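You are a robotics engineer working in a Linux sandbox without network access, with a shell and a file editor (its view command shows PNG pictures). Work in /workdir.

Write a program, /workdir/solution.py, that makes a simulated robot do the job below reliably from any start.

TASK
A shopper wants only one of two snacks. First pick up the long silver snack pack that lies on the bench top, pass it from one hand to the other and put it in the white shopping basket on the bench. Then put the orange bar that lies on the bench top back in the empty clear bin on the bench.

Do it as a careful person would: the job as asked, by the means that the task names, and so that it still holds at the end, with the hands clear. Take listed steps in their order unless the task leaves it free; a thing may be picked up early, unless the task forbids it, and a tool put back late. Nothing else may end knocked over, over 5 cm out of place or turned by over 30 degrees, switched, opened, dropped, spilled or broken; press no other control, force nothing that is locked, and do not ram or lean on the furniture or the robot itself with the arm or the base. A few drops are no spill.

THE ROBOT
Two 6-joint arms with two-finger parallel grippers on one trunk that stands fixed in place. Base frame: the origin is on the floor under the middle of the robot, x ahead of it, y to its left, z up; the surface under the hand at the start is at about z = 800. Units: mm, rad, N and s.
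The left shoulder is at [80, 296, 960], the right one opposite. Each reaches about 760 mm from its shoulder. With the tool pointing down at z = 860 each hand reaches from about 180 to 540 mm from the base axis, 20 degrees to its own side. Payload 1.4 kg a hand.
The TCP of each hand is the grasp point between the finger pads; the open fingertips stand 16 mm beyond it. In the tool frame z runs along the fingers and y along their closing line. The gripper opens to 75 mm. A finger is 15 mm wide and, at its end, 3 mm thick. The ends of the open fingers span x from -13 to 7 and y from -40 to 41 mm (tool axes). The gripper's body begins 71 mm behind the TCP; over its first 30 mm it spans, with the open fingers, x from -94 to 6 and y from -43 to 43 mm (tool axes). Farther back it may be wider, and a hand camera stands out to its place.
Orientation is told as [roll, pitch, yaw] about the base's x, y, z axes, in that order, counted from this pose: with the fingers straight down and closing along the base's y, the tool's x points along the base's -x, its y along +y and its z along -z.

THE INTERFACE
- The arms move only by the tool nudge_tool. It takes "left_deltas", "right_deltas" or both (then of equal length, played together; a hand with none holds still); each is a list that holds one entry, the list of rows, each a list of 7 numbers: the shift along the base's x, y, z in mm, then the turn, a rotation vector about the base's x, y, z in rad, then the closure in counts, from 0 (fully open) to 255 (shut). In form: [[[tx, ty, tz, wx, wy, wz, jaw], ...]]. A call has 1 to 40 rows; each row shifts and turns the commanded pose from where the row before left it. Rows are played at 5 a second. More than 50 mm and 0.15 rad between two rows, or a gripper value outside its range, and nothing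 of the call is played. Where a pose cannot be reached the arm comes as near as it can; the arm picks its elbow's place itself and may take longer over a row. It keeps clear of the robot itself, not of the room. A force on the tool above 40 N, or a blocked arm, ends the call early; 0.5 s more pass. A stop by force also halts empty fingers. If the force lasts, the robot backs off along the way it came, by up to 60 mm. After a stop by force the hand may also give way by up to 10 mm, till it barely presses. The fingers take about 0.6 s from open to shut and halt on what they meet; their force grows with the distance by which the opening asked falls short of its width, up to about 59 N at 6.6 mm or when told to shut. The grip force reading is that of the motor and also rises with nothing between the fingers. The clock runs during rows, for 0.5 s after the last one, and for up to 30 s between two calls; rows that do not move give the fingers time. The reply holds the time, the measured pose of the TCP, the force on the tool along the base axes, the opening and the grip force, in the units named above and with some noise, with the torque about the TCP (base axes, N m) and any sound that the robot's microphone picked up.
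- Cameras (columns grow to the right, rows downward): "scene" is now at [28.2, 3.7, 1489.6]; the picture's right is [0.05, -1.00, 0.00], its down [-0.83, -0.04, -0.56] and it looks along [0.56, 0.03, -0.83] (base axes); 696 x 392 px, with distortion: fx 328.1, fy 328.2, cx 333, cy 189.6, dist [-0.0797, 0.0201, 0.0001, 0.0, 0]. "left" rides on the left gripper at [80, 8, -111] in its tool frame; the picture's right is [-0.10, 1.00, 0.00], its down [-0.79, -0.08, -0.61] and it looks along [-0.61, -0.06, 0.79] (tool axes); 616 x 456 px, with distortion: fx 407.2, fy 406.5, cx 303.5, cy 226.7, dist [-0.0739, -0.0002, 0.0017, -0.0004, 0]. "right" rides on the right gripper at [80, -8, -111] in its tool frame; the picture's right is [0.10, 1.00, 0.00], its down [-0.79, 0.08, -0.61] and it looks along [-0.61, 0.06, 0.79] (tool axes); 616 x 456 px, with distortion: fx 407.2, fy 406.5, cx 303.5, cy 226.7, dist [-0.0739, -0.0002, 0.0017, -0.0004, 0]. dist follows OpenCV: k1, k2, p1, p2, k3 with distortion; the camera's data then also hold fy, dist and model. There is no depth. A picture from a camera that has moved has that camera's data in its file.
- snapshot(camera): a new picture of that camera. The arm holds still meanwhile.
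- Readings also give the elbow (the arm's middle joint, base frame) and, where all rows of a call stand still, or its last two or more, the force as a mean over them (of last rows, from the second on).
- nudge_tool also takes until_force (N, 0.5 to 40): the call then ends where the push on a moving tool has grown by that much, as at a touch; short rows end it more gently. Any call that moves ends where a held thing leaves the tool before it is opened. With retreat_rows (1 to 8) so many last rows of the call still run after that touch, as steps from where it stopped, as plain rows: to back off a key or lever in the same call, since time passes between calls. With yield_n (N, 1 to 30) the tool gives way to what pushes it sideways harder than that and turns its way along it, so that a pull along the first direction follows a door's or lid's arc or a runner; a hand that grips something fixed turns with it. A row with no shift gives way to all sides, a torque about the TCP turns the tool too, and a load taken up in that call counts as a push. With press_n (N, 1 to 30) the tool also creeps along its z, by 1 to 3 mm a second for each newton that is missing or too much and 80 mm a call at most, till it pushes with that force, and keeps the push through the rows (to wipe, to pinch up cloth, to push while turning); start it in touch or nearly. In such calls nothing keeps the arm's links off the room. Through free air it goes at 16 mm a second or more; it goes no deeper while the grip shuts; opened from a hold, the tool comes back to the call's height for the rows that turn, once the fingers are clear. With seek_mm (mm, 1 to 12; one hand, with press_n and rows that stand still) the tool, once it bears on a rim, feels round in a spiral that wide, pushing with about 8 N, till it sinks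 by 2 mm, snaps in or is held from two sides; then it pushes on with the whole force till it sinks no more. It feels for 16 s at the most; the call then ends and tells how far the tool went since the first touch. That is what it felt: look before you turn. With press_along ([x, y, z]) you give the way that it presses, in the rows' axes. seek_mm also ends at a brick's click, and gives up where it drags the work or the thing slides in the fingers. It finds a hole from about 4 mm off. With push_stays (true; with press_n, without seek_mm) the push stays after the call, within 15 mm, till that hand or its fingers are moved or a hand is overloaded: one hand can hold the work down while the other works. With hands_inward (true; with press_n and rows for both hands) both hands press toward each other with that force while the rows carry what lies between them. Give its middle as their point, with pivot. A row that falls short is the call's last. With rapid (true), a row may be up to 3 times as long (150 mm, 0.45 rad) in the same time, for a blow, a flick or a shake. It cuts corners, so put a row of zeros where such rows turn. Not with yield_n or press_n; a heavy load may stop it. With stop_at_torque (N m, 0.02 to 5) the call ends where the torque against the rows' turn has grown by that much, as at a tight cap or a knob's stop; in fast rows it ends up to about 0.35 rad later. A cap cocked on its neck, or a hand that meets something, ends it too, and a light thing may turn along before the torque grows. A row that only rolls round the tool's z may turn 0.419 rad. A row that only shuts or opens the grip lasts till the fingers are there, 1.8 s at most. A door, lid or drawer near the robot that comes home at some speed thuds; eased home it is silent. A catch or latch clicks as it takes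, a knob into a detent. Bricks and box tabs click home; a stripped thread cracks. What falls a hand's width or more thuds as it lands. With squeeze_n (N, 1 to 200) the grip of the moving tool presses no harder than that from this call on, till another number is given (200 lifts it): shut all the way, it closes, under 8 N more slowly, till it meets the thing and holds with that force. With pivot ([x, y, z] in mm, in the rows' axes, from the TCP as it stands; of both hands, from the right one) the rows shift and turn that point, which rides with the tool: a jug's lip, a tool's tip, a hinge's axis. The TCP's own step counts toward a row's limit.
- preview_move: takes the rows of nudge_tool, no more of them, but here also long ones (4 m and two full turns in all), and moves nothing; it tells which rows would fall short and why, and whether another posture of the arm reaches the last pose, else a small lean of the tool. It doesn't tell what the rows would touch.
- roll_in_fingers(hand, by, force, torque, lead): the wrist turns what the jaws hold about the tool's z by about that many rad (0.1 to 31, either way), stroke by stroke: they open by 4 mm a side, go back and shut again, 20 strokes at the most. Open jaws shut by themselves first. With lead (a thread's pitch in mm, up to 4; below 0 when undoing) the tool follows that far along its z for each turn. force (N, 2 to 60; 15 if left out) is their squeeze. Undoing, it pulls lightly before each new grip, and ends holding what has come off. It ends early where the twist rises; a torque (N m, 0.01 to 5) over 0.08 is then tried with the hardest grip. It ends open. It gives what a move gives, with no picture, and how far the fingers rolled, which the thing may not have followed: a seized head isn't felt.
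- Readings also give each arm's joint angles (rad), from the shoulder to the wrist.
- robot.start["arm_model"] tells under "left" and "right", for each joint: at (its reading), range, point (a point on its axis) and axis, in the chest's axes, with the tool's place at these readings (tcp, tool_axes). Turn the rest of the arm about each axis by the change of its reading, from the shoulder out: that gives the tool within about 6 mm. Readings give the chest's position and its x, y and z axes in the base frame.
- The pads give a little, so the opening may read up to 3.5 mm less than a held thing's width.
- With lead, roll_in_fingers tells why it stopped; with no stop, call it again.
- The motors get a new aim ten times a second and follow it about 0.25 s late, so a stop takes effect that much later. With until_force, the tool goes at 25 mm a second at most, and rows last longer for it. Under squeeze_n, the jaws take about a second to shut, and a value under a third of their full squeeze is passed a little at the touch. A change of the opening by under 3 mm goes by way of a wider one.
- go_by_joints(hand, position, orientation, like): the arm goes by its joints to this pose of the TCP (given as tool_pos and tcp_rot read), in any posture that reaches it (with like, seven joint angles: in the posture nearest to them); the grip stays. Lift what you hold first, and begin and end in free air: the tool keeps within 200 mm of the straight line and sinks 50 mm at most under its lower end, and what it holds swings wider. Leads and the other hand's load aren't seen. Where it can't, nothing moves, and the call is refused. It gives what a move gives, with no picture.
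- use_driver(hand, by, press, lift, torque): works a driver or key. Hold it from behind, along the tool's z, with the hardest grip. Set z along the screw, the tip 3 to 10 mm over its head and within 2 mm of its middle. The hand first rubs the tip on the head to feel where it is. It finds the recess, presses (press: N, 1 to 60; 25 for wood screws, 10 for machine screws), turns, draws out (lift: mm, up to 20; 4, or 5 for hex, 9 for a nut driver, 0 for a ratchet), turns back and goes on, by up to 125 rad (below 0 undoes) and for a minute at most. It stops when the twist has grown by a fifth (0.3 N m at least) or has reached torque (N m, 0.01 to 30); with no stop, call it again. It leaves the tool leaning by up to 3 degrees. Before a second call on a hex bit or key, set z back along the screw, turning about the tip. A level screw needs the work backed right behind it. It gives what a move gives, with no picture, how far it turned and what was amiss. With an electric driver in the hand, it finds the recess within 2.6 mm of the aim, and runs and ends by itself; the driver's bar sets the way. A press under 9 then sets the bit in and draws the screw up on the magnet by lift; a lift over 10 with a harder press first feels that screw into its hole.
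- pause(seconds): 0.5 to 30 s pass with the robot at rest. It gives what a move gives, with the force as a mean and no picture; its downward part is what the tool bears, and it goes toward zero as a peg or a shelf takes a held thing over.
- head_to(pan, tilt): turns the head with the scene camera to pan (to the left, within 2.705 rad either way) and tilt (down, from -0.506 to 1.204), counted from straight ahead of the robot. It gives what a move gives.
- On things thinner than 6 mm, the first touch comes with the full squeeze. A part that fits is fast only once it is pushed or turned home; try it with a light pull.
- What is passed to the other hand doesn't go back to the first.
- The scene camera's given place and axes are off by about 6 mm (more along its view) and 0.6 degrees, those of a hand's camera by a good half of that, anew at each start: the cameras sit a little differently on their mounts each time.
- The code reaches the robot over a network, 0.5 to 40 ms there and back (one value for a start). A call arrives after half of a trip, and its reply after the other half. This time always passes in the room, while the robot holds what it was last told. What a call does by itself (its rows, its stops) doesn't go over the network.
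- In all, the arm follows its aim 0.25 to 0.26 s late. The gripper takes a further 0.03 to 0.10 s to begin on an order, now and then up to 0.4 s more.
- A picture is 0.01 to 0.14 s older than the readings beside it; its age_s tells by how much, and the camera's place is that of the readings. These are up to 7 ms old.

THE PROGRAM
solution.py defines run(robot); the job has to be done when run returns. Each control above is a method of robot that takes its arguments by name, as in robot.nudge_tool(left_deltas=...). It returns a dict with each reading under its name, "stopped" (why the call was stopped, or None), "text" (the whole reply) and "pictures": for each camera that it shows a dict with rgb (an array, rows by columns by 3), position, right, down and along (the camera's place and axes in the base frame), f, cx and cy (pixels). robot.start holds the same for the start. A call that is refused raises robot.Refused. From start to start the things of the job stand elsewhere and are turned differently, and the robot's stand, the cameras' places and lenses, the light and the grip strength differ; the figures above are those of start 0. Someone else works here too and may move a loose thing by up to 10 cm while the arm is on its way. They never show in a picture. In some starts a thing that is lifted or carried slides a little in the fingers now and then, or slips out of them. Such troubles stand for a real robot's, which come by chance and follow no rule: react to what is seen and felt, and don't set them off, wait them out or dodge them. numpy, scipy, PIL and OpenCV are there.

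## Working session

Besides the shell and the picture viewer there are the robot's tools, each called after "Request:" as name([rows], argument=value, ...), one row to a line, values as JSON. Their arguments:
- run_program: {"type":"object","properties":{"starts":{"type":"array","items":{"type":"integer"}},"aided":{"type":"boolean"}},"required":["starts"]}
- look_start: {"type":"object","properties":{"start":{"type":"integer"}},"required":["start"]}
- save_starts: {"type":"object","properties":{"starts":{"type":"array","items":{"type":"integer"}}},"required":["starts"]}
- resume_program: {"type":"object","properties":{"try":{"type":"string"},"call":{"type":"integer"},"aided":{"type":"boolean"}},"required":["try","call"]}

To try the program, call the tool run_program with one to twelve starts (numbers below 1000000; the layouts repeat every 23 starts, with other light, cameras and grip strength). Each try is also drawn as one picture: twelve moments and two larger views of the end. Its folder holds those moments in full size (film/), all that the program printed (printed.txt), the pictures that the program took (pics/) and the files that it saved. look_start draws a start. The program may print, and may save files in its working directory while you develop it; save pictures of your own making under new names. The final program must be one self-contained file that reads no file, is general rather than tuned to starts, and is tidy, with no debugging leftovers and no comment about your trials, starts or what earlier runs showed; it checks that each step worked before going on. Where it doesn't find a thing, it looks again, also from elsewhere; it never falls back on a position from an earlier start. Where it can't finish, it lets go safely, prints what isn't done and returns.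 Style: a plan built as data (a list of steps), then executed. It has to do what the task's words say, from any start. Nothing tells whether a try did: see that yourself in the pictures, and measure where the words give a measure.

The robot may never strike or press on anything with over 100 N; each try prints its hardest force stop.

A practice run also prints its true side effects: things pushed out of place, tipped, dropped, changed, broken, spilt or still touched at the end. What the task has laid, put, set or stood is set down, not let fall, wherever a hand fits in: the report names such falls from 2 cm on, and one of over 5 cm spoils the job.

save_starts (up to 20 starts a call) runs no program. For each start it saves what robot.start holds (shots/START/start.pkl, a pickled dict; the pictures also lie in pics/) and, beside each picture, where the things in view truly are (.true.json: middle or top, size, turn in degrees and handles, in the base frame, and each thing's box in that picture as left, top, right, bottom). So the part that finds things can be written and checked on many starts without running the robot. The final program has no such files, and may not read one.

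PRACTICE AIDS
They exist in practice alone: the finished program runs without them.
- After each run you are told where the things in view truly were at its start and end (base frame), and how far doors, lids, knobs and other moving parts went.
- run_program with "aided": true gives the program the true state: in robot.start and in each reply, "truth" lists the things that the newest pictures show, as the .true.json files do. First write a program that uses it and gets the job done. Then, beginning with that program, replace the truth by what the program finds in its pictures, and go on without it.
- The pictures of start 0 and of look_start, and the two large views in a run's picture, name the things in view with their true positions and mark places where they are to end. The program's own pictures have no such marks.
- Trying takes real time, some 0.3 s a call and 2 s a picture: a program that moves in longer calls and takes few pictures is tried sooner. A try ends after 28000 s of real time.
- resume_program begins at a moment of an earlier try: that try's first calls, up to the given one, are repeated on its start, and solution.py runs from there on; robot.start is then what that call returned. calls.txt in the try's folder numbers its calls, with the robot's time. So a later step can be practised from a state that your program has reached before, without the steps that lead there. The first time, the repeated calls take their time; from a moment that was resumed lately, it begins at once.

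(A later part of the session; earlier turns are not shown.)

Request:
run_program(starts=[108,109,110,111,112,113,1150,23001,46002,690003,920004,920005])

```text
start 108: the program ran to its end; ended at 262 s after 160 calls; force stops 0; side effects: none; picture: runs/024_start108/film.png
truly, at the start (base frame, mm): dried fish pack middle [410.0, -50.0, 810.0], turned -90.0 degrees; bench shopping basket middle [678.0, 304.0, 935.0], turned -108.0 degrees; crisp bar middle [410.0, -270.0, 814.0], turned -90.0 degrees; rose cake bin middle [723.0, -234.0, 862.0], turned 107.0 degrees; calculator middle [400.0, -550.0, 810.0], turned -90.0 degrees; right basket handle middle [612.0, 105.0, 1077.0], turned to -0.0 degrees (shut 0.0, open 120.0); second bench drawer middle [540.0, 154.0, 564.0], slid to 0.0 (shut 0.0, open 455.0)
truly, at the end (base frame, mm): dried fish pack middle [664.0, 245.0, 829.0], turned 90.0 degrees; bench shopping basket middle [675.0, 292.0, 935.0], turned -111.0 degrees; crisp bar middle [661.0, -204.0, 818.0], turned 17.0 degrees; rose cake bin middle [723.0, -234.0, 862.0], turned 107.0 degrees; calculator middle [400.0, -550.0, 810.0], turned -90.0 degrees; bars key middle [642.0, -468.0, 880.0], slid to -0.0 (shut 0.0, open 3.0); bags key middle [642.0, -518.0, 880.0], slid to -0.0 (shut 0.0, open 3.0); right carton flap middle [485.0, 695.0, 1214.0], turned to 12.0 degrees (shut 0.0, open 270.0); crackers key middle [642.0, -567.0, 880.0], slid to -0.0 (shut 0.0, open 3.0)
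truly, parts that move: right basket handle turns from 0 (shut) to 120 (open) degrees: -0 at the start, -0 to -0 on the way, -0 at the end; second bench drawer slides from 0 (shut) to 455 (open) mm: 0 at the start, 0 to 0 on the way, 0 at the end; right carton flap turns from 0 (shut) to 270 (open) degrees: 12 at the start, 12 to 12 on the way, 12 at the end; bars key slides from 0 (shut) to 3 (open) mm: -0 at the start, -0 to -0 on the way, -0 at the end; bags key slides from 0 (shut) to 3 (open) mm: -0 at the start, -0 to -0 on the way, -0 at the end; crackers key slides from 0 (shut) to 3 (open) mm: -0 at the start, -0 to -0 on the way, -0 at the end; left basket handle turns from 0 (shut) to 120 (open) degrees: -0 at the start, -0 to -0 on the way, -0 at the end; third bench drawer slides from 0 (shut) to 455 (open) mm: 0 at the start, 0 to 0 on the way, 0 at the end
Done: the silver pack is in the basket and the orange bar in the bin.

start 109: the program ran to its end; ended at 192 s after 122 calls; force stops 0; side effects: none; picture: runs/024_start109/film.png
truly, at the start (base frame, mm): dried fish pack middle [360.0, 0.0, 810.0], turned -90.0 degrees; bench shopping basket middle [517.0, 290.0, 935.0], turned 169.0 degrees; crisp bar middle [360.0, -220.0, 814.0], turned -90.0 degrees; rose cake bin middle [672.0, -188.0, 862.0], turned 83.0 degrees; right basket handle middle [312.0, 329.0, 1077.0], turned to -0.0 degrees (shut 0.0, open 120.0); calculator middle [350.0, -500.0, 810.0], turned -90.0 degrees; crackers key middle [592.0, -517.0, 880.0], slid to -0.0 (shut 0.0, open 3.0); second bench drawer middle [490.0, 204.0, 564.0], slid to 0.0 (shut 0.0, open 455.0); left basket handle middle [723.0, 250.0, 1077.0], turned to -0.0 degrees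 (shut 0.0, open 120.0); price scale middle [761.0, -590.0, 992.0], turned -90.0 degrees
truly, at the end (base frame, mm): dried fish pack middle [464.0, 337.0, 829.0], turned -72.0 degrees; bench shopping basket middle [517.0, 290.0, 935.0], turned 169.0 degrees; crisp bar middle [643.0, -125.0, 818.0], turned -41.0 degrees; rose cake bin middle [672.0, -188.0, 862.0], turned 83.0 degrees; right basket handle middle [312.0, 329.0, 1077.0], turned to -0.0 degrees (shut 0.0, open 120.0); calculator middle [350.0, -500.0, 810.0], turned -90.0 degrees; bars key middle [592.0, -418.0, 880.0], slid to -0.0 (shut 0.0, open 3.0); bags key middle [592.0, -468.0, 880.0], slid to -0.0 (shut 0.0, open 3.0); right carton flap middle [435.0, 745.0, 1214.0], turned to 12.0 degrees (shut 0.0, open 270.0); crackers key middle [592.0, -517.0, 880.0], slid to -0.0 (shut 0.0, open 3.0); tare key middle [592.0, -567.0, 880.0], slid to -0.0 (shut 0.0, open 3.0); print key middle [592.0, -616.0, 880.0], slid to -0.0 (shut 0.0, open 3.0)
truly, parts that move: right basket handle turns from 0 (shut) to 120 (open) degrees: -0 at the start, -0 to -0 on the way, -0 at the end; crackers key slides from 0 (shut) to 3 (open) mm: -0 at the start, -0 to -0 on the way, -0 at the end; second bench drawer slides from 0 (shut) to 455 (open) mm: 0 at the start, 0 to 0 on the way, 0 at the end; left basket handle turns from 0 (shut) to 120 (open) degrees: -0 at the start, -0 to -0 on the way, -0 at the end; right carton flap turns from 0 (shut) to 270 (open) degrees: 12 at the start, 12 to 12 on the way, 12 at the end; bars key slides from 0 (shut) to 3 (open) mm: -0 at the start, -0 to -0 on the way, -0 at the end; bags key slides from 0 (shut) to 3 (open) mm: -0 at the start, -0 to -0 on the way, -0 at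 the end; tare key slides from 0 (shut) to 3 (open) mm: -0 at the start, -0 to -0 on the way, -0 at the end
Done: the silver pack is in the basket and the orange bar in the bin.

start 110: the program ran to its end; ended at 237 s after 148 calls; force stops 0; side effects: none; picture: runs/024_start110/film.png
truly, at the start (base frame, mm): dried fish pack middle [410.0, 0.0, 810.0], turned -90.0 degrees; bench shopping basket middle [587.0, 374.0, 935.0], turned -102.0 degrees; crisp bar middle [410.0, -220.0, 814.0], turned -90.0 degrees; rose cake bin middle [772.0, -170.0, 862.0], turned -104.0 degrees; calculator middle [400.0, -500.0, 810.0], turned -90.0 degrees; bags key middle [642.0, -468.0, 880.0], slid to -0.0 (shut 0.0, open 3.0); crackers key middle [642.0, -517.0, 880.0], slid to -0.0 (shut 0.0, open 3.0); left basket handle middle [631.0, 579.0, 1077.0], turned to -0.0 degrees (shut 0.0, open 120.0); right carton flap middle [485.0, 745.0, 1214.0], turned to 12.0 degrees (shut 0.0, open 270.0); right basket handle middle [543.0, 169.0, 1077.0], turned to -0.0 degrees (shut 0.0, open 120.0); left bench cupboard door middle [349.0, -405.0, 457.0], turned to 0.0 degrees (shut 0.0, open 108.0)
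truly, at the end (base frame, mm): dried fish pack middle [579.0, 343.0, 829.0], turned 101.0 degrees; bench shopping basket middle [581.0, 378.0, 935.0], turned -101.0 degrees; crisp bar middle [730.0, -201.0, 818.0], turned 174.0 degrees; rose cake bin middle [772.0, -170.0, 862.0], turned -104.0 degrees; calculator middle [400.0, -500.0, 810.0], turned -90.0 degrees; right basket handle middle [541.0, 172.0, 1077.0], turned to -0.0 degrees (shut 0.0, open 120.0); bars key middle [642.0, -418.0, 880.0], slid to -0.0 (shut 0.0, open 3.0); bags key middle [642.0, -468.0, 880.0], slid to -0.0 (shut 0.0, open 3.0); left basket handle middle [620.0, 583.0, 1077.0], turned to -0.0 degrees (shut 0.0, open 120.0); crackers key middle [642.0, -517.0, 880.0], slid to -0.0 (shut 0.0, open 3.0); tare key middle [642.0, -567.0, 880.0], slid to -0.0 (shut 0.0, open 3.0)
truly, parts that move: bags key slides from 0 (shut) to 3 (open) mm: -0 at the start, -0 to -0 on the way, -0 at the end; crackers key slides from 0 (shut) to 3 (open) mm: -0 at the start, -0 to -0 on the way, -0 at the end; left basket handle turns from 0 (shut) to 120 (open) degrees: -0 at the start, -0 to -0 on the way, -0 at the end; right carton flap turns from 0 (shut) to 270 (open) degrees: 12 at the start, 12 to 12 on the way, 12 at the end; right basket handle turns from 0 (shut) to 120 (open) degrees: -0 at the start, -0 to -0 on the way, -0 at the end; left bench cupboard door turns from 0 (shut) to 108 (open) degrees: 0 at the start, 0 to 0 on the way, 0 at the end; bars key slides from 0 (shut) to 3 (open) mm: -0 at the start, -0 to -0 on the way, -0 at the end; tare key slides from 0 (shut) to 3 (open) mm: -0 at the start, -0 to -0 on the way, -0 at the end
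Done: the silver pack is in the basket and the orange bar in the bin.

start 111: the program ran to its end; ended at 251 s after 153 calls; force stops 0; side effects: none; picture: runs/024_start111/film.png
truly, at the start (base frame, mm): dried fish pack middle [410.0, -50.0, 810.0], turned -90.0 degrees; bench shopping basket middle [789.0, 250.0, 935.0], turned 65.0 degrees; crisp bar middle [410.0, -270.0, 814.0], turned -90.0 degrees; rose cake bin middle [687.0, -251.0, 862.0], turned -98.0 degrees; calculator middle [400.0, -550.0, 810.0], turned -90.0 degrees; bars key middle [642.0, -468.0, 880.0], slid to -0.0 (shut 0.0, open 3.0); bags key middle [642.0, -518.0, 880.0], slid to -0.0 (shut 0.0, open 3.0); second bench drawer middle [540.0, 154.0, 564.0], slid to 0.0 (shut 0.0, open 455.0); left basket handle middle [702.0, 60.0, 1077.0], turned to -0.0 degrees (shut 0.0, open 120.0)
truly, at the end (base frame, mm): dried fish pack middle [786.0, 204.0, 829.0], turned 97.0 degrees; bench shopping basket middle [795.0, 240.0, 935.0], turned 64.0 degrees; crisp bar middle [612.0, -241.0, 818.0], turned -96.0 degrees; rose cake bin middle [687.0, -251.0, 862.0], turned -97.0 degrees; calculator middle [400.0, -550.0, 810.0], turned -90.0 degrees; bars key middle [642.0, -468.0, 880.0], slid to -0.0 (shut 0.0, open 3.0); right carton flap middle [485.0, 695.0, 1214.0], turned to 12.0 degrees (shut 0.0, open 270.0); bags key middle [642.0, -518.0, 880.0], slid to -0.0 (shut 0.0, open 3.0); crackers key middle [642.0, -567.0, 880.0], slid to -0.0 (shut 0.0, open 3.0)
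truly, parts that move: bars key slides from 0 (shut) to 3 (open) mm: -0 at the start, -0 to -0 on the way, -0 at the end; bags key slides from 0 (shut) to 3 (open) mm: -0 at the start, -0 to -0 on the way, -0 at the end; second bench drawer slides from 0 (shut) to 455 (open) mm: 0 at the start, 0 to 0 on the way, 0 at the end; left basket handle turns from 0 (shut) to 120 (open) degrees: -0 at the start, -0 to -0 on the way, -0 at the end; right carton flap turns from 0 (shut) to 270 (open) degrees: 12 at the start, 12 to 12 on the way, 12 at the end; crackers key slides from 0 (shut) to 3 (open) mm: -0 at the start, -0 to -0 on the way, -0 at the end; right basket handle turns from 0 (shut) to 120 (open) degrees: -0 at the start, -0 to -0 on the way, -0 at the end; third bench drawer slides from 0 (shut) to 455 (open) mm: 0 at the start, 0 to 0 on the way, 0 at the end
Done: the silver pack is in the basket and the orange bar in the bin.

start 112: the program ran to its end; ended at 223 s after 146 calls; force stops 0; side effects: none; picture: runs/024_start112/film.png
truly, at the start (base frame, mm): dried fish pack middle [410.0, -50.0, 810.0], turned -90.0 degrees; bench shopping basket middle [552.0, 238.0, 935.0], turned 90.0 degrees; crisp bar middle [410.0, -270.0, 814.0], turned -90.0 degrees; rose cake bin middle [768.0, -222.0, 862.0], turned 114.0 degrees; calculator middle [400.0, -550.0, 810.0], turned -90.0 degrees; bars key middle [642.0, -468.0, 880.0], slid to -0.0 (shut 0.0, open 3.0); right basket handle middle [551.0, 447.0, 1077.0], turned to -0.0 degrees (shut 0.0, open 120.0); right carton flap middle [485.0, 695.0, 1214.0], turned to 12.0 degrees (shut 0.0, open 270.0); left basket handle middle [553.0, 29.0, 1077.0], turned to -0.0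 degrees (shut 0.0, open 120.0)
truly, at the end (base frame, mm): dried fish pack middle [512.0, 182.0, 829.0], turned 24.0 degrees; bench shopping basket middle [547.0, 229.0, 935.0], turned 87.0 degrees; crisp bar middle [732.0, -197.0, 818.0], turned 26.0 degrees; rose cake bin middle [768.0, -222.0, 862.0], turned 114.0 degrees; calculator middle [400.0, -550.0, 810.0], turned -90.0 degrees; right basket handle middle [557.0, 438.0, 1077.0], turned to -0.0 degrees (shut 0.0, open 120.0); bars key middle [642.0, -468.0, 880.0], slid to -0.0 (shut 0.0, open 3.0); right carton flap middle [485.0, 695.0, 1214.0], turned to 12.0 degrees (shut 0.0, open 270.0); bags key middle [642.0, -518.0, 880.0], slid to -0.0 (shut 0.0, open 3.0); crackers key middle [642.0, -567.0, 880.0], slid to -0.0 (shut 0.0, open 3.0)
truly, parts that move: bars key slides from 0 (shut) to 3 (open) mm: -0 at the start, -0 to -0 on the way, -0 at the end; right basket handle turns from 0 (shut) to 120 (open) degrees: -0 at the start, -0 to -0 on the way, -0 at the end; right carton flap turns from 0 (shut) to 270 (open) degrees: 12 at the start, 12 to 12 on the way, 12 at the end; left basket handle turns from 0 (shut) to 120 (open) degrees: -0 at the start, -0 to -0 on the way, -0 at the end; bags key slides from 0 (shut) to 3 (open) mm: -0 at the start, -0 to -0 on the way, -0 at the end; crackers key slides from 0 (shut) to 3 (open) mm: -0 at the start, -0 to -0 on the way, -0 at the end; second bench drawer slides from 0 (shut) to 455 (open) mm: 0 at the start, 0 to 0 on the way, 0 at the end; third bench drawer slides from 0 (shut) to 455 (open) mm: 0 at the start, 0 to 0 on the way, 0 at the end
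Done: the silver pack is in the basket and the orange bar in the bin.

start 113: the program ran to its end; ended at 299 s after 175 calls; force stops 0; side effects: none; picture: runs/024_start113/film.png
truly, at the start (base frame, mm): dried fish pack middle [410.0, -50.0, 810.0], turned -90.0 degrees; bench shopping basket middle [682.0, 164.0, 935.0], turned 1.0 degrees; crisp bar middle [410.0, -270.0, 814.0], turned -90.0 degrees; rose cake bin middle [719.0, -220.0, 862.0], turned -90.0 degrees; calculator middle [400.0, -550.0, 810.0], turned -90.0 degrees; bars key middle [642.0, -468.0, 880.0], slid to -0.0 (shut 0.0, open 3.0); bags key middle [642.0, -518.0, 880.0], slid to -0.0 (shut 0.0, open 3.0); left basket handle middle [473.0, 162.0, 1077.0], turned to -0.0 degrees (shut 0.0, open 120.0); second bench drawer middle [540.0, 154.0, 564.0], slid to 0.0 (shut 0.0, open 455.0); right carton flap middle [485.0, 695.0, 1214.0], turned to 12.0 degrees (shut 0.0, open 270.0)
truly, at the end (base frame, mm): dried fish pack middle [611.0, 115.0, 814.0], turned -84.0 degrees; bench shopping basket middle [687.0, 152.0, 935.0], turned -3.0 degrees; crisp bar middle [648.0, -277.0, 818.0], turned -92.0 degrees; rose cake bin middle [719.0, -220.0, 862.0], turned -90.0 degrees; calculator middle [400.0, -550.0, 810.0], turned -90.0 degrees; left basket handle middle [478.0, 162.0, 1077.0], turned to -0.0 degrees (shut 0.0, open 120.0); bars key middle [642.0, -468.0, 880.0], slid to -0.0 (shut 0.0, open 3.0); bags key middle [642.0, -518.0, 880.0], slid to -0.0 (shut 0.0, open 3.0); right carton flap middle [485.0, 695.0, 1214.0], turned to 12.0 degrees (shut 0.0, open 270.0); crackers key middle [642.0, -567.0, 880.0], slid to -0.0 (shut 0.0, open 3.0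)
truly, parts that move: bars key slides from 0 (shut) to 3 (open) mm: -0 at the start, -0 to -0 on the way, -0 at the end; bags key slides from 0 (shut) to 3 (open) mm: -0 at the start, -0 to -0 on the way, -0 at the end; left basket handle turns from 0 (shut) to 120 (open) degrees: -0 at the start, -0 to -0 on the way, -0 at the end; second bench drawer slides from 0 (shut) to 455 (open) mm: 0 at the start, 0 to 0 on the way, 0 at the end; right carton flap turns from 0 (shut) to 270 (open) degrees: 12 at the start, 12 to 12 on the way, 12 at the end; crackers key slides from 0 (shut) to 3 (open) mm: -0 at the start, -0 to -0 on the way, -0 at the end; right basket handle turns from 0 (shut) to 120 (open) degrees: -0 at the start, -0 to -0 on the way, -0 at the end; third bench drawer slides from 0 (shut) to 455 (open) mm: 0 at the start, 0 to 0 on the way, 0 at the end
Done: the silver pack is in the basket and the orange bar in the bin.

start 1150: the program ran to its end; ended at 243 s after 159 calls; force stops 0; side effects: none; picture: runs/024_start1150/film.png
truly, at the start (base frame, mm): dried fish pack middle [360.0, 0.0, 810.0], turned -90.0 degrees; bench shopping basket middle [598.0, 367.0, 935.0], turned 132.0 degrees; crisp bar middle [360.0, -220.0, 814.0], turned -90.0 degrees; rose cake bin middle [742.0, -163.0, 862.0], turned 76.0 degrees; calculator middle [350.0, -500.0, 810.0], turned -90.0 degrees; bags key middle [592.0, -468.0, 880.0], slid to -0.0 (shut 0.0, open 3.0); crackers key middle [592.0, -517.0, 880.0], slid to -0.0 (shut 0.0, open 3.0); right basket handle middle [459.0, 524.0, 1077.0], turned to -0.0 degrees (shut 0.0, open 120.0); second bench drawer middle [490.0, 204.0, 564.0], slid to 0.0 (shut 0.0, open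 455.0); price scale middle [761.0, -590.0, 992.0], turned -90.0 degrees
truly, at the end (base frame, mm): dried fish pack middle [579.0, 432.0, 829.0], turned -104.0 degrees; bench shopping basket middle [599.0, 362.0, 935.0], turned 130.0 degrees; crisp bar middle [699.0, -191.0, 818.0], turned 165.0 degrees; rose cake bin middle [742.0, -163.0, 862.0], turned 76.0 degrees; calculator middle [350.0, -500.0, 810.0], turned -90.0 degrees; right basket handle middle [465.0, 523.0, 1077.0], turned to -0.0 degrees (shut 0.0, open 120.0); bars key middle [592.0, -418.0, 880.0], slid to -0.0 (shut 0.0, open 3.0); bags key middle [592.0, -468.0, 880.0], slid to -0.0 (shut 0.0, open 3.0); crackers key middle [592.0, -517.0, 880.0], slid to -0.0 (shut 0.0, open 3.0); tare key middle [592.0, -567.0, 880.0], slid to -0.0 (shut 0.0, open 3.0); print key middle [592.0, -616.0, 880.0], slid to -0.0 (shut 0.0, open 3.0)
truly, parts that move: bags key slides from 0 (shut) to 3 (open) mm: -0 at the start, -0 to -0 on the way, -0 at the end; crackers key slides from 0 (shut) to 3 (open) mm: -0 at the start, -0 to -0 on the way, -0 at the end; right basket handle turns from 0 (shut) to 120 (open) degrees: -0 at the start, -0 to -0 on the way, -0 at the end; second bench drawer slides from 0 (shut) to 455 (open) mm: 0 at the start, 0 to 0 on the way, 0 at the end; bars key slides from 0 (shut) to 3 (open) mm: -0 at the start, -0 to -0 on the way, -0 at the end; tare key slides from 0 (shut) to 3 (open) mm: -0 at the start, -0 to -0 on the way, -0 at the end; print key slides from 0 (shut) to 3 (open) mm: -0 at the start, -0 to -0 on the way, -0 at the end; right carton flap turns from 0 (shut) to 270 (open) degrees: 12 at the start, 12 to 12 on the way, 12 at the end
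Done: the silver pack is in the basket and the orange bar in the bin.

start 23001: the program ran to its end; ended at 240 s after 154 calls; force stops 0; side effects: none; picture: runs/024_start23001/film.png
truly, at the start (base frame, mm): dried fish pack middle [410.0, -50.0, 810.0], turned -90.0 degrees; bench shopping basket middle [774.0, 279.0, 935.0], turned 34.0 degrees; crisp bar middle [410.0, -270.0, 814.0], turned -90.0 degrees; rose cake bin middle [771.0, -215.0, 862.0], turned -104.0 degrees; calculator middle [400.0, -550.0, 810.0], turned -90.0 degrees; left basket handle middle [601.0, 161.0, 1077.0], turned to -0.0 degrees (shut 0.0, open 120.0); second bench drawer middle [540.0, 154.0, 564.0], slid to 0.0 (shut 0.0, open 455.0)
truly, at the end (base frame, mm): dried fish pack middle [724.0, 234.0, 829.0], turned 76.0 degrees; bench shopping basket middle [776.0, 301.0, 935.0], turned 37.0 degrees; crisp bar middle [714.0, -258.0, 818.0], turned 175.0 degrees; rose cake bin middle [771.0, -215.0, 862.0], turned -104.0 degrees; calculator middle [400.0, -550.0, 810.0], turned -90.0 degrees; bars key middle [642.0, -468.0, 880.0], slid to -0.0 (shut 0.0, open 3.0); left basket handle middle [608.0, 175.0, 1077.0], turned to -0.0 degrees (shut 0.0, open 120.0); bags key middle [642.0, -518.0, 880.0], slid to -0.0 (shut 0.0, open 3.0); right carton flap middle [485.0, 695.0, 1214.0], turned to 12.0 degrees (shut 0.0, open 270.0); crackers key middle [642.0, -567.0, 880.0], slid to -0.0 (shut 0.0, open 3.0)
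truly, parts that move: left basket handle turns from 0 (shut) to 120 (open) degrees: -0 at the start, -0 to -0 on the way, -0 at the end; second bench drawer slides from 0 (shut) to 455 (open) mm: 0 at the start, 0 to 0 on the way, 0 at the end; right carton flap turns from 0 (shut) to 270 (open) degrees: 12 at the start, 12 to 12 on the way, 12 at the end; bars key slides from 0 (shut) to 3 (open) mm: -0 at the start, -0 to -0 on the way, -0 at the end; bags key slides from 0 (shut) to 3 (open) mm: -0 at the start, -0 to -0 on the way, -0 at the end; crackers key slides from 0 (shut) to 3 (open) mm: -0 at the start, -0 to -0 on the way, -0 at the end; right basket handle turns from 0 (shut) to 120 (open) degrees: -0 at the start, -0 to -0 on the way, -0 at the end; third bench drawer slides from 0 (shut) to 455 (open) mm: 0 at the start, 0 to 0 on the way, 0 at the end
Done: the silver pack is in the basket and the orange bar in the bin.

start 46002: the program ran to its end; ended at 236 s after 150 calls; force stops 0; side effects: none; picture: runs/024_start46002/film.png
truly, at the start (base frame, mm): dried fish pack middle [360.0, 0.0, 810.0], turned -90.0 degrees; bench shopping basket middle [704.0, 382.0, 935.0], turned -84.0 degrees; crisp bar middle [360.0, -220.0, 814.0], turned -90.0 degrees; rose cake bin middle [669.0, -170.0, 862.0], turned -90.0 degrees; calculator middle [350.0, -500.0, 810.0], turned -90.0 degrees; bags key middle [592.0, -468.0, 880.0], slid to -0.0 (shut 0.0, open 3.0); crackers key middle [592.0, -517.0, 880.0], slid to -0.0 (shut 0.0, open 3.0); second bench drawer middle [490.0, 204.0, 564.0], slid to 0.0 (shut 0.0, open 455.0); price scale middle [761.0, -590.0, 992.0], turned -90.0 degrees
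truly, at the end (base frame, mm): dried fish pack middle [700.0, 412.0, 829.0], turned -80.0 degrees; bench shopping basket middle [703.0, 362.0, 935.0], turned -89.0 degrees; crisp bar middle [609.0, -212.0, 818.0], turned -162.0 degrees; rose cake bin middle [669.0, -170.0, 862.0], turned -90.0 degrees; calculator middle [350.0, -500.0, 810.0], turned -90.0 degrees; bars key middle [592.0, -418.0, 880.0], slid to -0.0 (shut 0.0, open 3.0); bags key middle [592.0, -468.0, 880.0], slid to -0.0 (shut 0.0, open 3.0); crackers key middle [592.0, -517.0, 880.0], slid to -0.0 (shut 0.0, open 3.0); tare key middle [592.0, -567.0, 880.0], slid to -0.0 (shut 0.0, open 3.0); print key middle [592.0, -616.0, 880.0], slid to -0.0 (shut 0.0, open 3.0); right carton flap middle [435.0, 745.0, 1214.0], turned to 12.0 degrees (shut 0.0, open 270.0)
truly, parts that move: bags key slides from 0 (shut) to 3 (open) mm: -0 at the start, -0 to -0 on the way, -0 at the end; crackers key slides from 0 (shut) to 3 (open) mm: -0 at the start, -0 to -0 on the way, -0 at the end; second bench drawer slides from 0 (shut) to 455 (open) mm: 0 at the start, 0 to 0 on the way, 0 at the end; right carton flap turns from 0 (shut) to 270 (open) degrees: 12 at the start, 12 to 12 on the way, 12 at the end; bars key slides from 0 (shut) to 3 (open) mm: -0 at the start, -0 to -0 on the way, -0 at the end; tare key slides from 0 (shut) to 3 (open) mm: -0 at the start, -0 to -0 on the way, -0 at the end; print key slides from 0 (shut) to 3 (open) mm: -0 at the start, -0 to -0 on the way, -0 at the end; left basket handle turns from 0 (shut) to 120 (open) degrees: -0 at the start, -0 to -0 on the way, -0 at the end
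Done: the silver pack is in the basket and the orange bar in the bin.

start 690003: the program ran to its end; ended at 242 s after 153 calls; force stops 0; side effects: none; picture: runs/024_start690003/film.png
truly, at the start (base frame, mm): dried fish pack middle [360.0, 0.0, 810.0], turned -90.0 degrees; bench shopping basket middle [726.0, 315.0, 935.0], turned 0.0 degrees; crisp bar middle [360.0, -220.0, 814.0], turned -90.0 degrees; rose cake bin middle [688.0, -169.0, 862.0], turned -92.0 degrees; calculator middle [350.0, -500.0, 810.0], turned -90.0 degrees; bars key middle [592.0, -418.0, 880.0], slid to -0.0 (shut 0.0, open 3.0); bags key middle [592.0, -468.0, 880.0], slid to -0.0 (shut 0.0, open 3.0); left basket handle middle [517.0, 316.0, 1077.0], turned to -0.0 degrees (shut 0.0, open 120.0); crackers key middle [592.0, -517.0, 880.0], slid to -0.0 (shut 0.0, open 3.0); second bench drawer middle [490.0, 204.0, 564.0], slid to 0.0 (shut 0.0, open 455.0); price scale middle [761.0, -590.0, 992.0], turned -90.0 degrees
truly, at the end (base frame, mm): dried fish pack middle [660.0, 354.0, 829.0], turned -58.0 degrees; bench shopping basket middle [723.0, 320.0, 935.0], turned 1.0 degrees; crisp bar middle [608.0, -203.0, 818.0], turned -87.0 degrees; rose cake bin middle [688.0, -169.0, 862.0], turned -92.0 degrees; calculator middle [350.0, -500.0, 810.0], turned -90.0 degrees; left basket handle middle [514.0, 318.0, 1077.0], turned to -0.0 degrees (shut 0.0, open 120.0); bars key middle [592.0, -418.0, 880.0], slid to -0.0 (shut 0.0, open 3.0); bags key middle [592.0, -468.0, 880.0], slid to -0.0 (shut 0.0, open 3.0); crackers key middle [592.0, -517.0, 880.0], slid to -0.0 (shut 0.0, open 3.0); tare key middle [592.0, -567.0, 880.0],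 slid to -0.0 (shut 0.0, open 3.0); print key middle [592.0, -616.0, 880.0], slid to -0.0 (shut 0.0, open 3.0)
truly, parts that move: bars key slides from 0 (shut) to 3 (open) mm: -0 at the start, -0 to -0 on the way, -0 at the end; bags key slides from 0 (shut) to 3 (open) mm: -0 at the start, -0 to -0 on the way, -0 at the end; left basket handle turns from 0 (shut) to 120 (open) degrees: -0 at the start, -0 to 0.2 on the way, -0 at the end; crackers key slides from 0 (shut) to 3 (open) mm: -0 at the start, -0 to -0 on the way, -0 at the end; second bench drawer slides from 0 (shut) to 455 (open) mm: 0 at the start, 0 to 0 on the way, 0 at the end; tare key slides from 0 (shut) to 3 (open) mm: -0 at the start, -0 to -0 on the way, -0 at the end; print key slides from 0 (shut) to 3 (open) mm: -0 at the start, -0 to -0 on the way, -0 at the end; right carton flap turns from 0 (shut) to 270 (open) degrees: 12 at the start, 12 to 12 on the way, 12 at the end
Done: the silver pack is in the basket and the orange bar in the bin.

start 920004: the program ran to its end; ended at 250 s after 150 calls; force stops 0; side effects: none; picture: runs/024_start920004/film.png
truly, at the start (base frame, mm): dried fish pack middle [410.0, -100.0, 810.0], turned -90.0 degrees; bench shopping basket middle [732.0, 163.0, 935.0], turned -179.0 degrees; crisp bar middle [410.0, -320.0, 814.0], turned -90.0 degrees; rose cake bin middle [725.0, -283.0, 862.0], turned 100.0 degrees; calculator middle [400.0, -600.0, 810.0], turned -90.0 degrees; right basket handle middle [523.0, 159.0, 1077.0], turned to -0.0 degrees (shut 0.0, open 120.0); bars key middle [642.0, -518.0, 880.0], slid to -0.0 (shut 0.0, open 3.0); second bench drawer middle [540.0, 104.0, 564.0], slid to 0.0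 (shut 0.0, open 455.0)
truly, at the end (base frame, mm): dried fish pack middle [664.0, 131.0, 829.0], turned 57.0 degrees; bench shopping basket middle [728.0, 163.0, 935.0], turned -179.0 degrees; crisp bar middle [659.0, -241.0, 818.0], turned -7.0 degrees; rose cake bin middle [725.0, -283.0, 862.0], turned 100.0 degrees; calculator middle [400.0, -600.0, 810.0], turned -90.0 degrees; right basket handle middle [518.0, 158.0, 1077.0], turned to -0.0 degrees (shut 0.0, open 120.0); right carton flap middle [485.0, 645.0, 1214.0], turned to 12.0 degrees (shut 0.0, open 270.0); bars key middle [642.0, -518.0, 880.0], slid to -0.0 (shut 0.0, open 3.0); bags key middle [642.0, -568.0, 880.0], slid to -0.0 (shut 0.0, open 3.0)
truly, parts that move: right basket handle turns from 0 (shut) to 120 (open) degrees: -0 at the start, -0 to 0.4 on the way, -0 at the end; bars key slides from 0 (shut) to 3 (open) mm: -0 at the start, -0 to -0 on the way, -0 at the end; second bench drawer slides from 0 (shut) to 455 (open) mm: 0 at the start, 0 to 0 on the way, 0 at the end; right carton flap turns from 0 (shut) to 270 (open) degrees: 12 at the start, 12 to 12 on the way, 12 at the end; bags key slides from 0 (shut) to 3 (open) mm: -0 at the start, -0 to -0 on the way, -0 at the end; left basket handle turns from 0 (shut) to 120 (open) degrees: -0 at the start, -0 to -0 on the way, -0 at the end; third bench drawer slides from 0 (shut) to 455 (open) mm: 0 at the start, 0 to 0 on the way, 0 at the end; crackers key slides from 0 (shut) to 3 (open) mm: -0 at the start, -0 to -0 on the way, -0 at the end
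Done: the silver pack is in the basket and the orange bar in the bin.

start 920005: the program ran to its end; ended at 235 s after 155 calls; force stops 0; side effects: none; picture: runs/024_start920005/film.png
truly, at the start (base frame, mm): dried fish pack middle [410.0, -50.0, 810.0], turned -90.0 degrees; bench shopping basket middle [698.0, 272.0, 935.0], turned 150.0 degrees; crisp bar middle [410.0, -270.0, 814.0], turned -90.0 degrees; rose cake bin middle [723.0, -231.0, 862.0], turned -105.0 degrees; calculator middle [400.0, -550.0, 810.0], turned -90.0 degrees; right basket handle middle [518.0, 378.0, 1077.0], turned to -0.0 degrees (shut 0.0, open 120.0); bags key middle [642.0, -518.0, 880.0], slid to -0.0 (shut 0.0, open 3.0)
truly, at the end (base frame, mm): dried fish pack middle [635.0, 327.0, 829.0], turned -63.0 degrees; bench shopping basket middle [694.0, 272.0, 935.0], turned 148.0 degrees; crisp bar middle [650.0, -270.0, 818.0], turned -110.0 degrees; rose cake bin middle [723.0, -231.0, 862.0], turned -105.0 degrees; right basket handle middle [516.0, 382.0, 1077.0], turned to -0.0 degrees (shut 0.0, open 120.0); calculator middle [400.0, -550.0, 810.0], turned -90.0 degrees; bars key middle [642.0, -468.0, 880.0], slid to -0.0 (shut 0.0, open 3.0); bags key middle [642.0, -518.0, 880.0], slid to -0.0 (shut 0.0, open 3.0); right carton flap middle [485.0, 695.0, 1214.0], turned to 12.0 degrees (shut 0.0, open 270.0); crackers key middle [642.0, -567.0, 880.0], slid to -0.0 (shut 0.0, open 3.0)
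truly, parts that move: right basket handle turns from 0 (shut) to 120 (open) degrees: -0 at the start, -0 to 1.2 on the way, -0 at the end; bags key slides from 0 (shut) to 3 (open) mm: -0 at the start, -0 to -0 on the way, -0 at the end; right carton flap turns from 0 (shut) to 270 (open) degrees: 12 at the start, 12 to 12 on the way, 12 at the end; bars key slides from 0 (shut) to 3 (open) mm: -0 at the start, -0 to -0 on the way, -0 at the end; crackers key slides from 0 (shut) to 3 (open) mm: -0 at the start, -0 to -0 on the way, -0 at the end; second bench drawer slides from 0 (shut) to 455 (open) mm: 0 at the start, 0 to 0 on the way, 0 at the end; left basket handle turns from 0 (shut) to 120 (open) degrees: -0 at the start, -0 to -0 on the way, -0 at the end; third bench drawer slides from 0 (shut) to 455 (open) mm: 0 at the start, 0 to 0 on the way, 0 at the end
Done: the silver pack is in the basket and the orange bar in the bin.
```

```bash
cd /workdir/dev; sed -i "s/if w\[1\] in('again','in','!!resync')/if w[1] in('in','!!resync') or (w[1]=='again' and ('None' in l or float(l.split('[')[1].split()[0])>7))/" dig.py; python dig.py 024
```

```text
024_start108 draw 150/30|lay 17|down  lag[ 3 -3 14]|in 2352|lay 12|down  lag[17 1 36]|in 3904|DONE 
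    fits .97 .97 .95 .96 .96 .88 .88 .86 .83 .93 .96 .98 .95 .92 .93 .96 routes 39 25 26 43 11 18 45 25 23 53 32 xylag (23, '252.2 put the bar')
024_start109 draw 0/14|lay 14|down  lag[ 4 0 13]|in 1728|lay 1|down  lag[ 6 1 17]|in 2608|DONE 
    fits .93 .92 .93 .95 .95 .95 .93 .97 .97 .97 .82 .92 .93 .75 routes -12 40 19 19 37 26 42 xylag (6, '180.7 put the bar')
024_start110 draw 90/26|lay 15|down  lag[ 5 1 12]|in 2272|lay 15|down  lag[ 5 3 15]|in 4496|DONE 
    fits .98 .98 .92 .95 .96 .96 .91 .94 .96 .98 .97 .86 .9 .94 .95 routes 55 24 26 54 21 12 39 52 25 23 xylag (12, '171.2 have the basket')
024_start111 draw 270/38|lay 15|down  lag[ 6 -4 16]|in 2032|lay 0|down  lag[ 4 -2 13]|in 1904|DONE 
    fits .97 .94 .91 .91 .94 .94 .86 .86 .9 .94 .97 .97 .88 .95 .95 .95 routes 42 24 24 21 35 45 24 23 40 xylag (7, '148.2 put the pack')
024_start112 draw 60/24|again None|lay 19|down  lag[ 5 1 14]|in 1936|lay 13|down  lag[ 7 0 20]|in 4640|DONE 
    fits .97 .95 .87 .9 .6 .75 .9 .9 .9 .95 .93 .98 .89 .94 .94 .95 routes 31 25 25 39 25 44 39 26 24 74 xylag (11, '156.6 have the basket')
024_start113 draw 150/28|lay 13|down  lag[ 9 -5 26]|in 1952|lay 1|down  lag[ 5 -1 19]|in 3072|DONE 
    fits .97 .96 .89 .92 .77 .91 .94 .94 .96 .94 .98 .88 .95 .95 .94 routes 30 40 25 24 21 -1 43 27 49 25 25 19 17 17 18 xylag (24, '205.2 have the basket')
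024_start1150 draw 60/24|lay 27|down  lag[ 8 1 21]|in 1888|lay 15|down  lag[ 5 2 20]|in 4720|DONE 
    fits .97 .98 .93 .94 .89 .93 .93 .94 .96 .97 .97 .98 .9 .9 .93 .96 routes 27 23 22 22 40 22 23 20 60 xylag (13, '174.0 have the basket')
024_start23001 draw 240/37|lay 14|down  lag[10 -2 20]|in 2224|lay 13|down  lag[ 6 -1 20]|in 5296|DONE 
    fits .98 .97 .96 .96 .93 .93 .92 .95 .89 .91 .95 .98 .93 .93 .96 .96 routes 22 20 9 37 20 48 22 19 xylag (12, '174.4 have the basket')
024_start46002 draw 210/34|lay 15|down  lag[ 7 3 19]|in 1952|lay 8|down  lag[ 5 2 14]|in 4272|DONE 
    fits .97 .94 .94 .96 .95 .93 .89 .92 .81 .95 .97 .98 .95 .95 .95 .95 routes 26 26 7 38 40 26 25 31 xylag (13, '169.1 have the basket')
024_start690003 draw 150/31|lay 24|down  lag[ 7 1 23]|in 1888|lay -1|down  lag[ 4 2 16]|in 2112|DONE 
    fits .97 .95 .93 .94 .95 .95 .94 .95 .96 .98 .93 .89 .91 .95 .95 routes 28 53 26 24 23 19 48 39 26 26 xylag (14, '74.2 bring the basket')
024_start920004 draw 180/30|lay 13|down  lag[ 6 2 18]|in 1936|lay 11|down  lag[ 4 1 16]|in 2928|DONE 
    fits .97 .98 .93 .94 .91 .93 .91 .9 .95 .98 .97 .81 .91 .95 .95 routes 55 26 25 19 46 27 47 25 25 50 26 xylag (12, '70.4 bring the basket')
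024_start920005 draw 120/30|lay 20|down  lag[ 3 -2 14]|in 1872|lay 5|down  lag[ 5 2 17]|in 3600|DONE 
    fits .96 .98 .92 .94 .92 .93 .93 .93 .97 .96 .98 .97 .9 .9 .95 .95 routes 25 22 19 44 23 44 25 24 xylag (16, '65.1 bring the basket')
```

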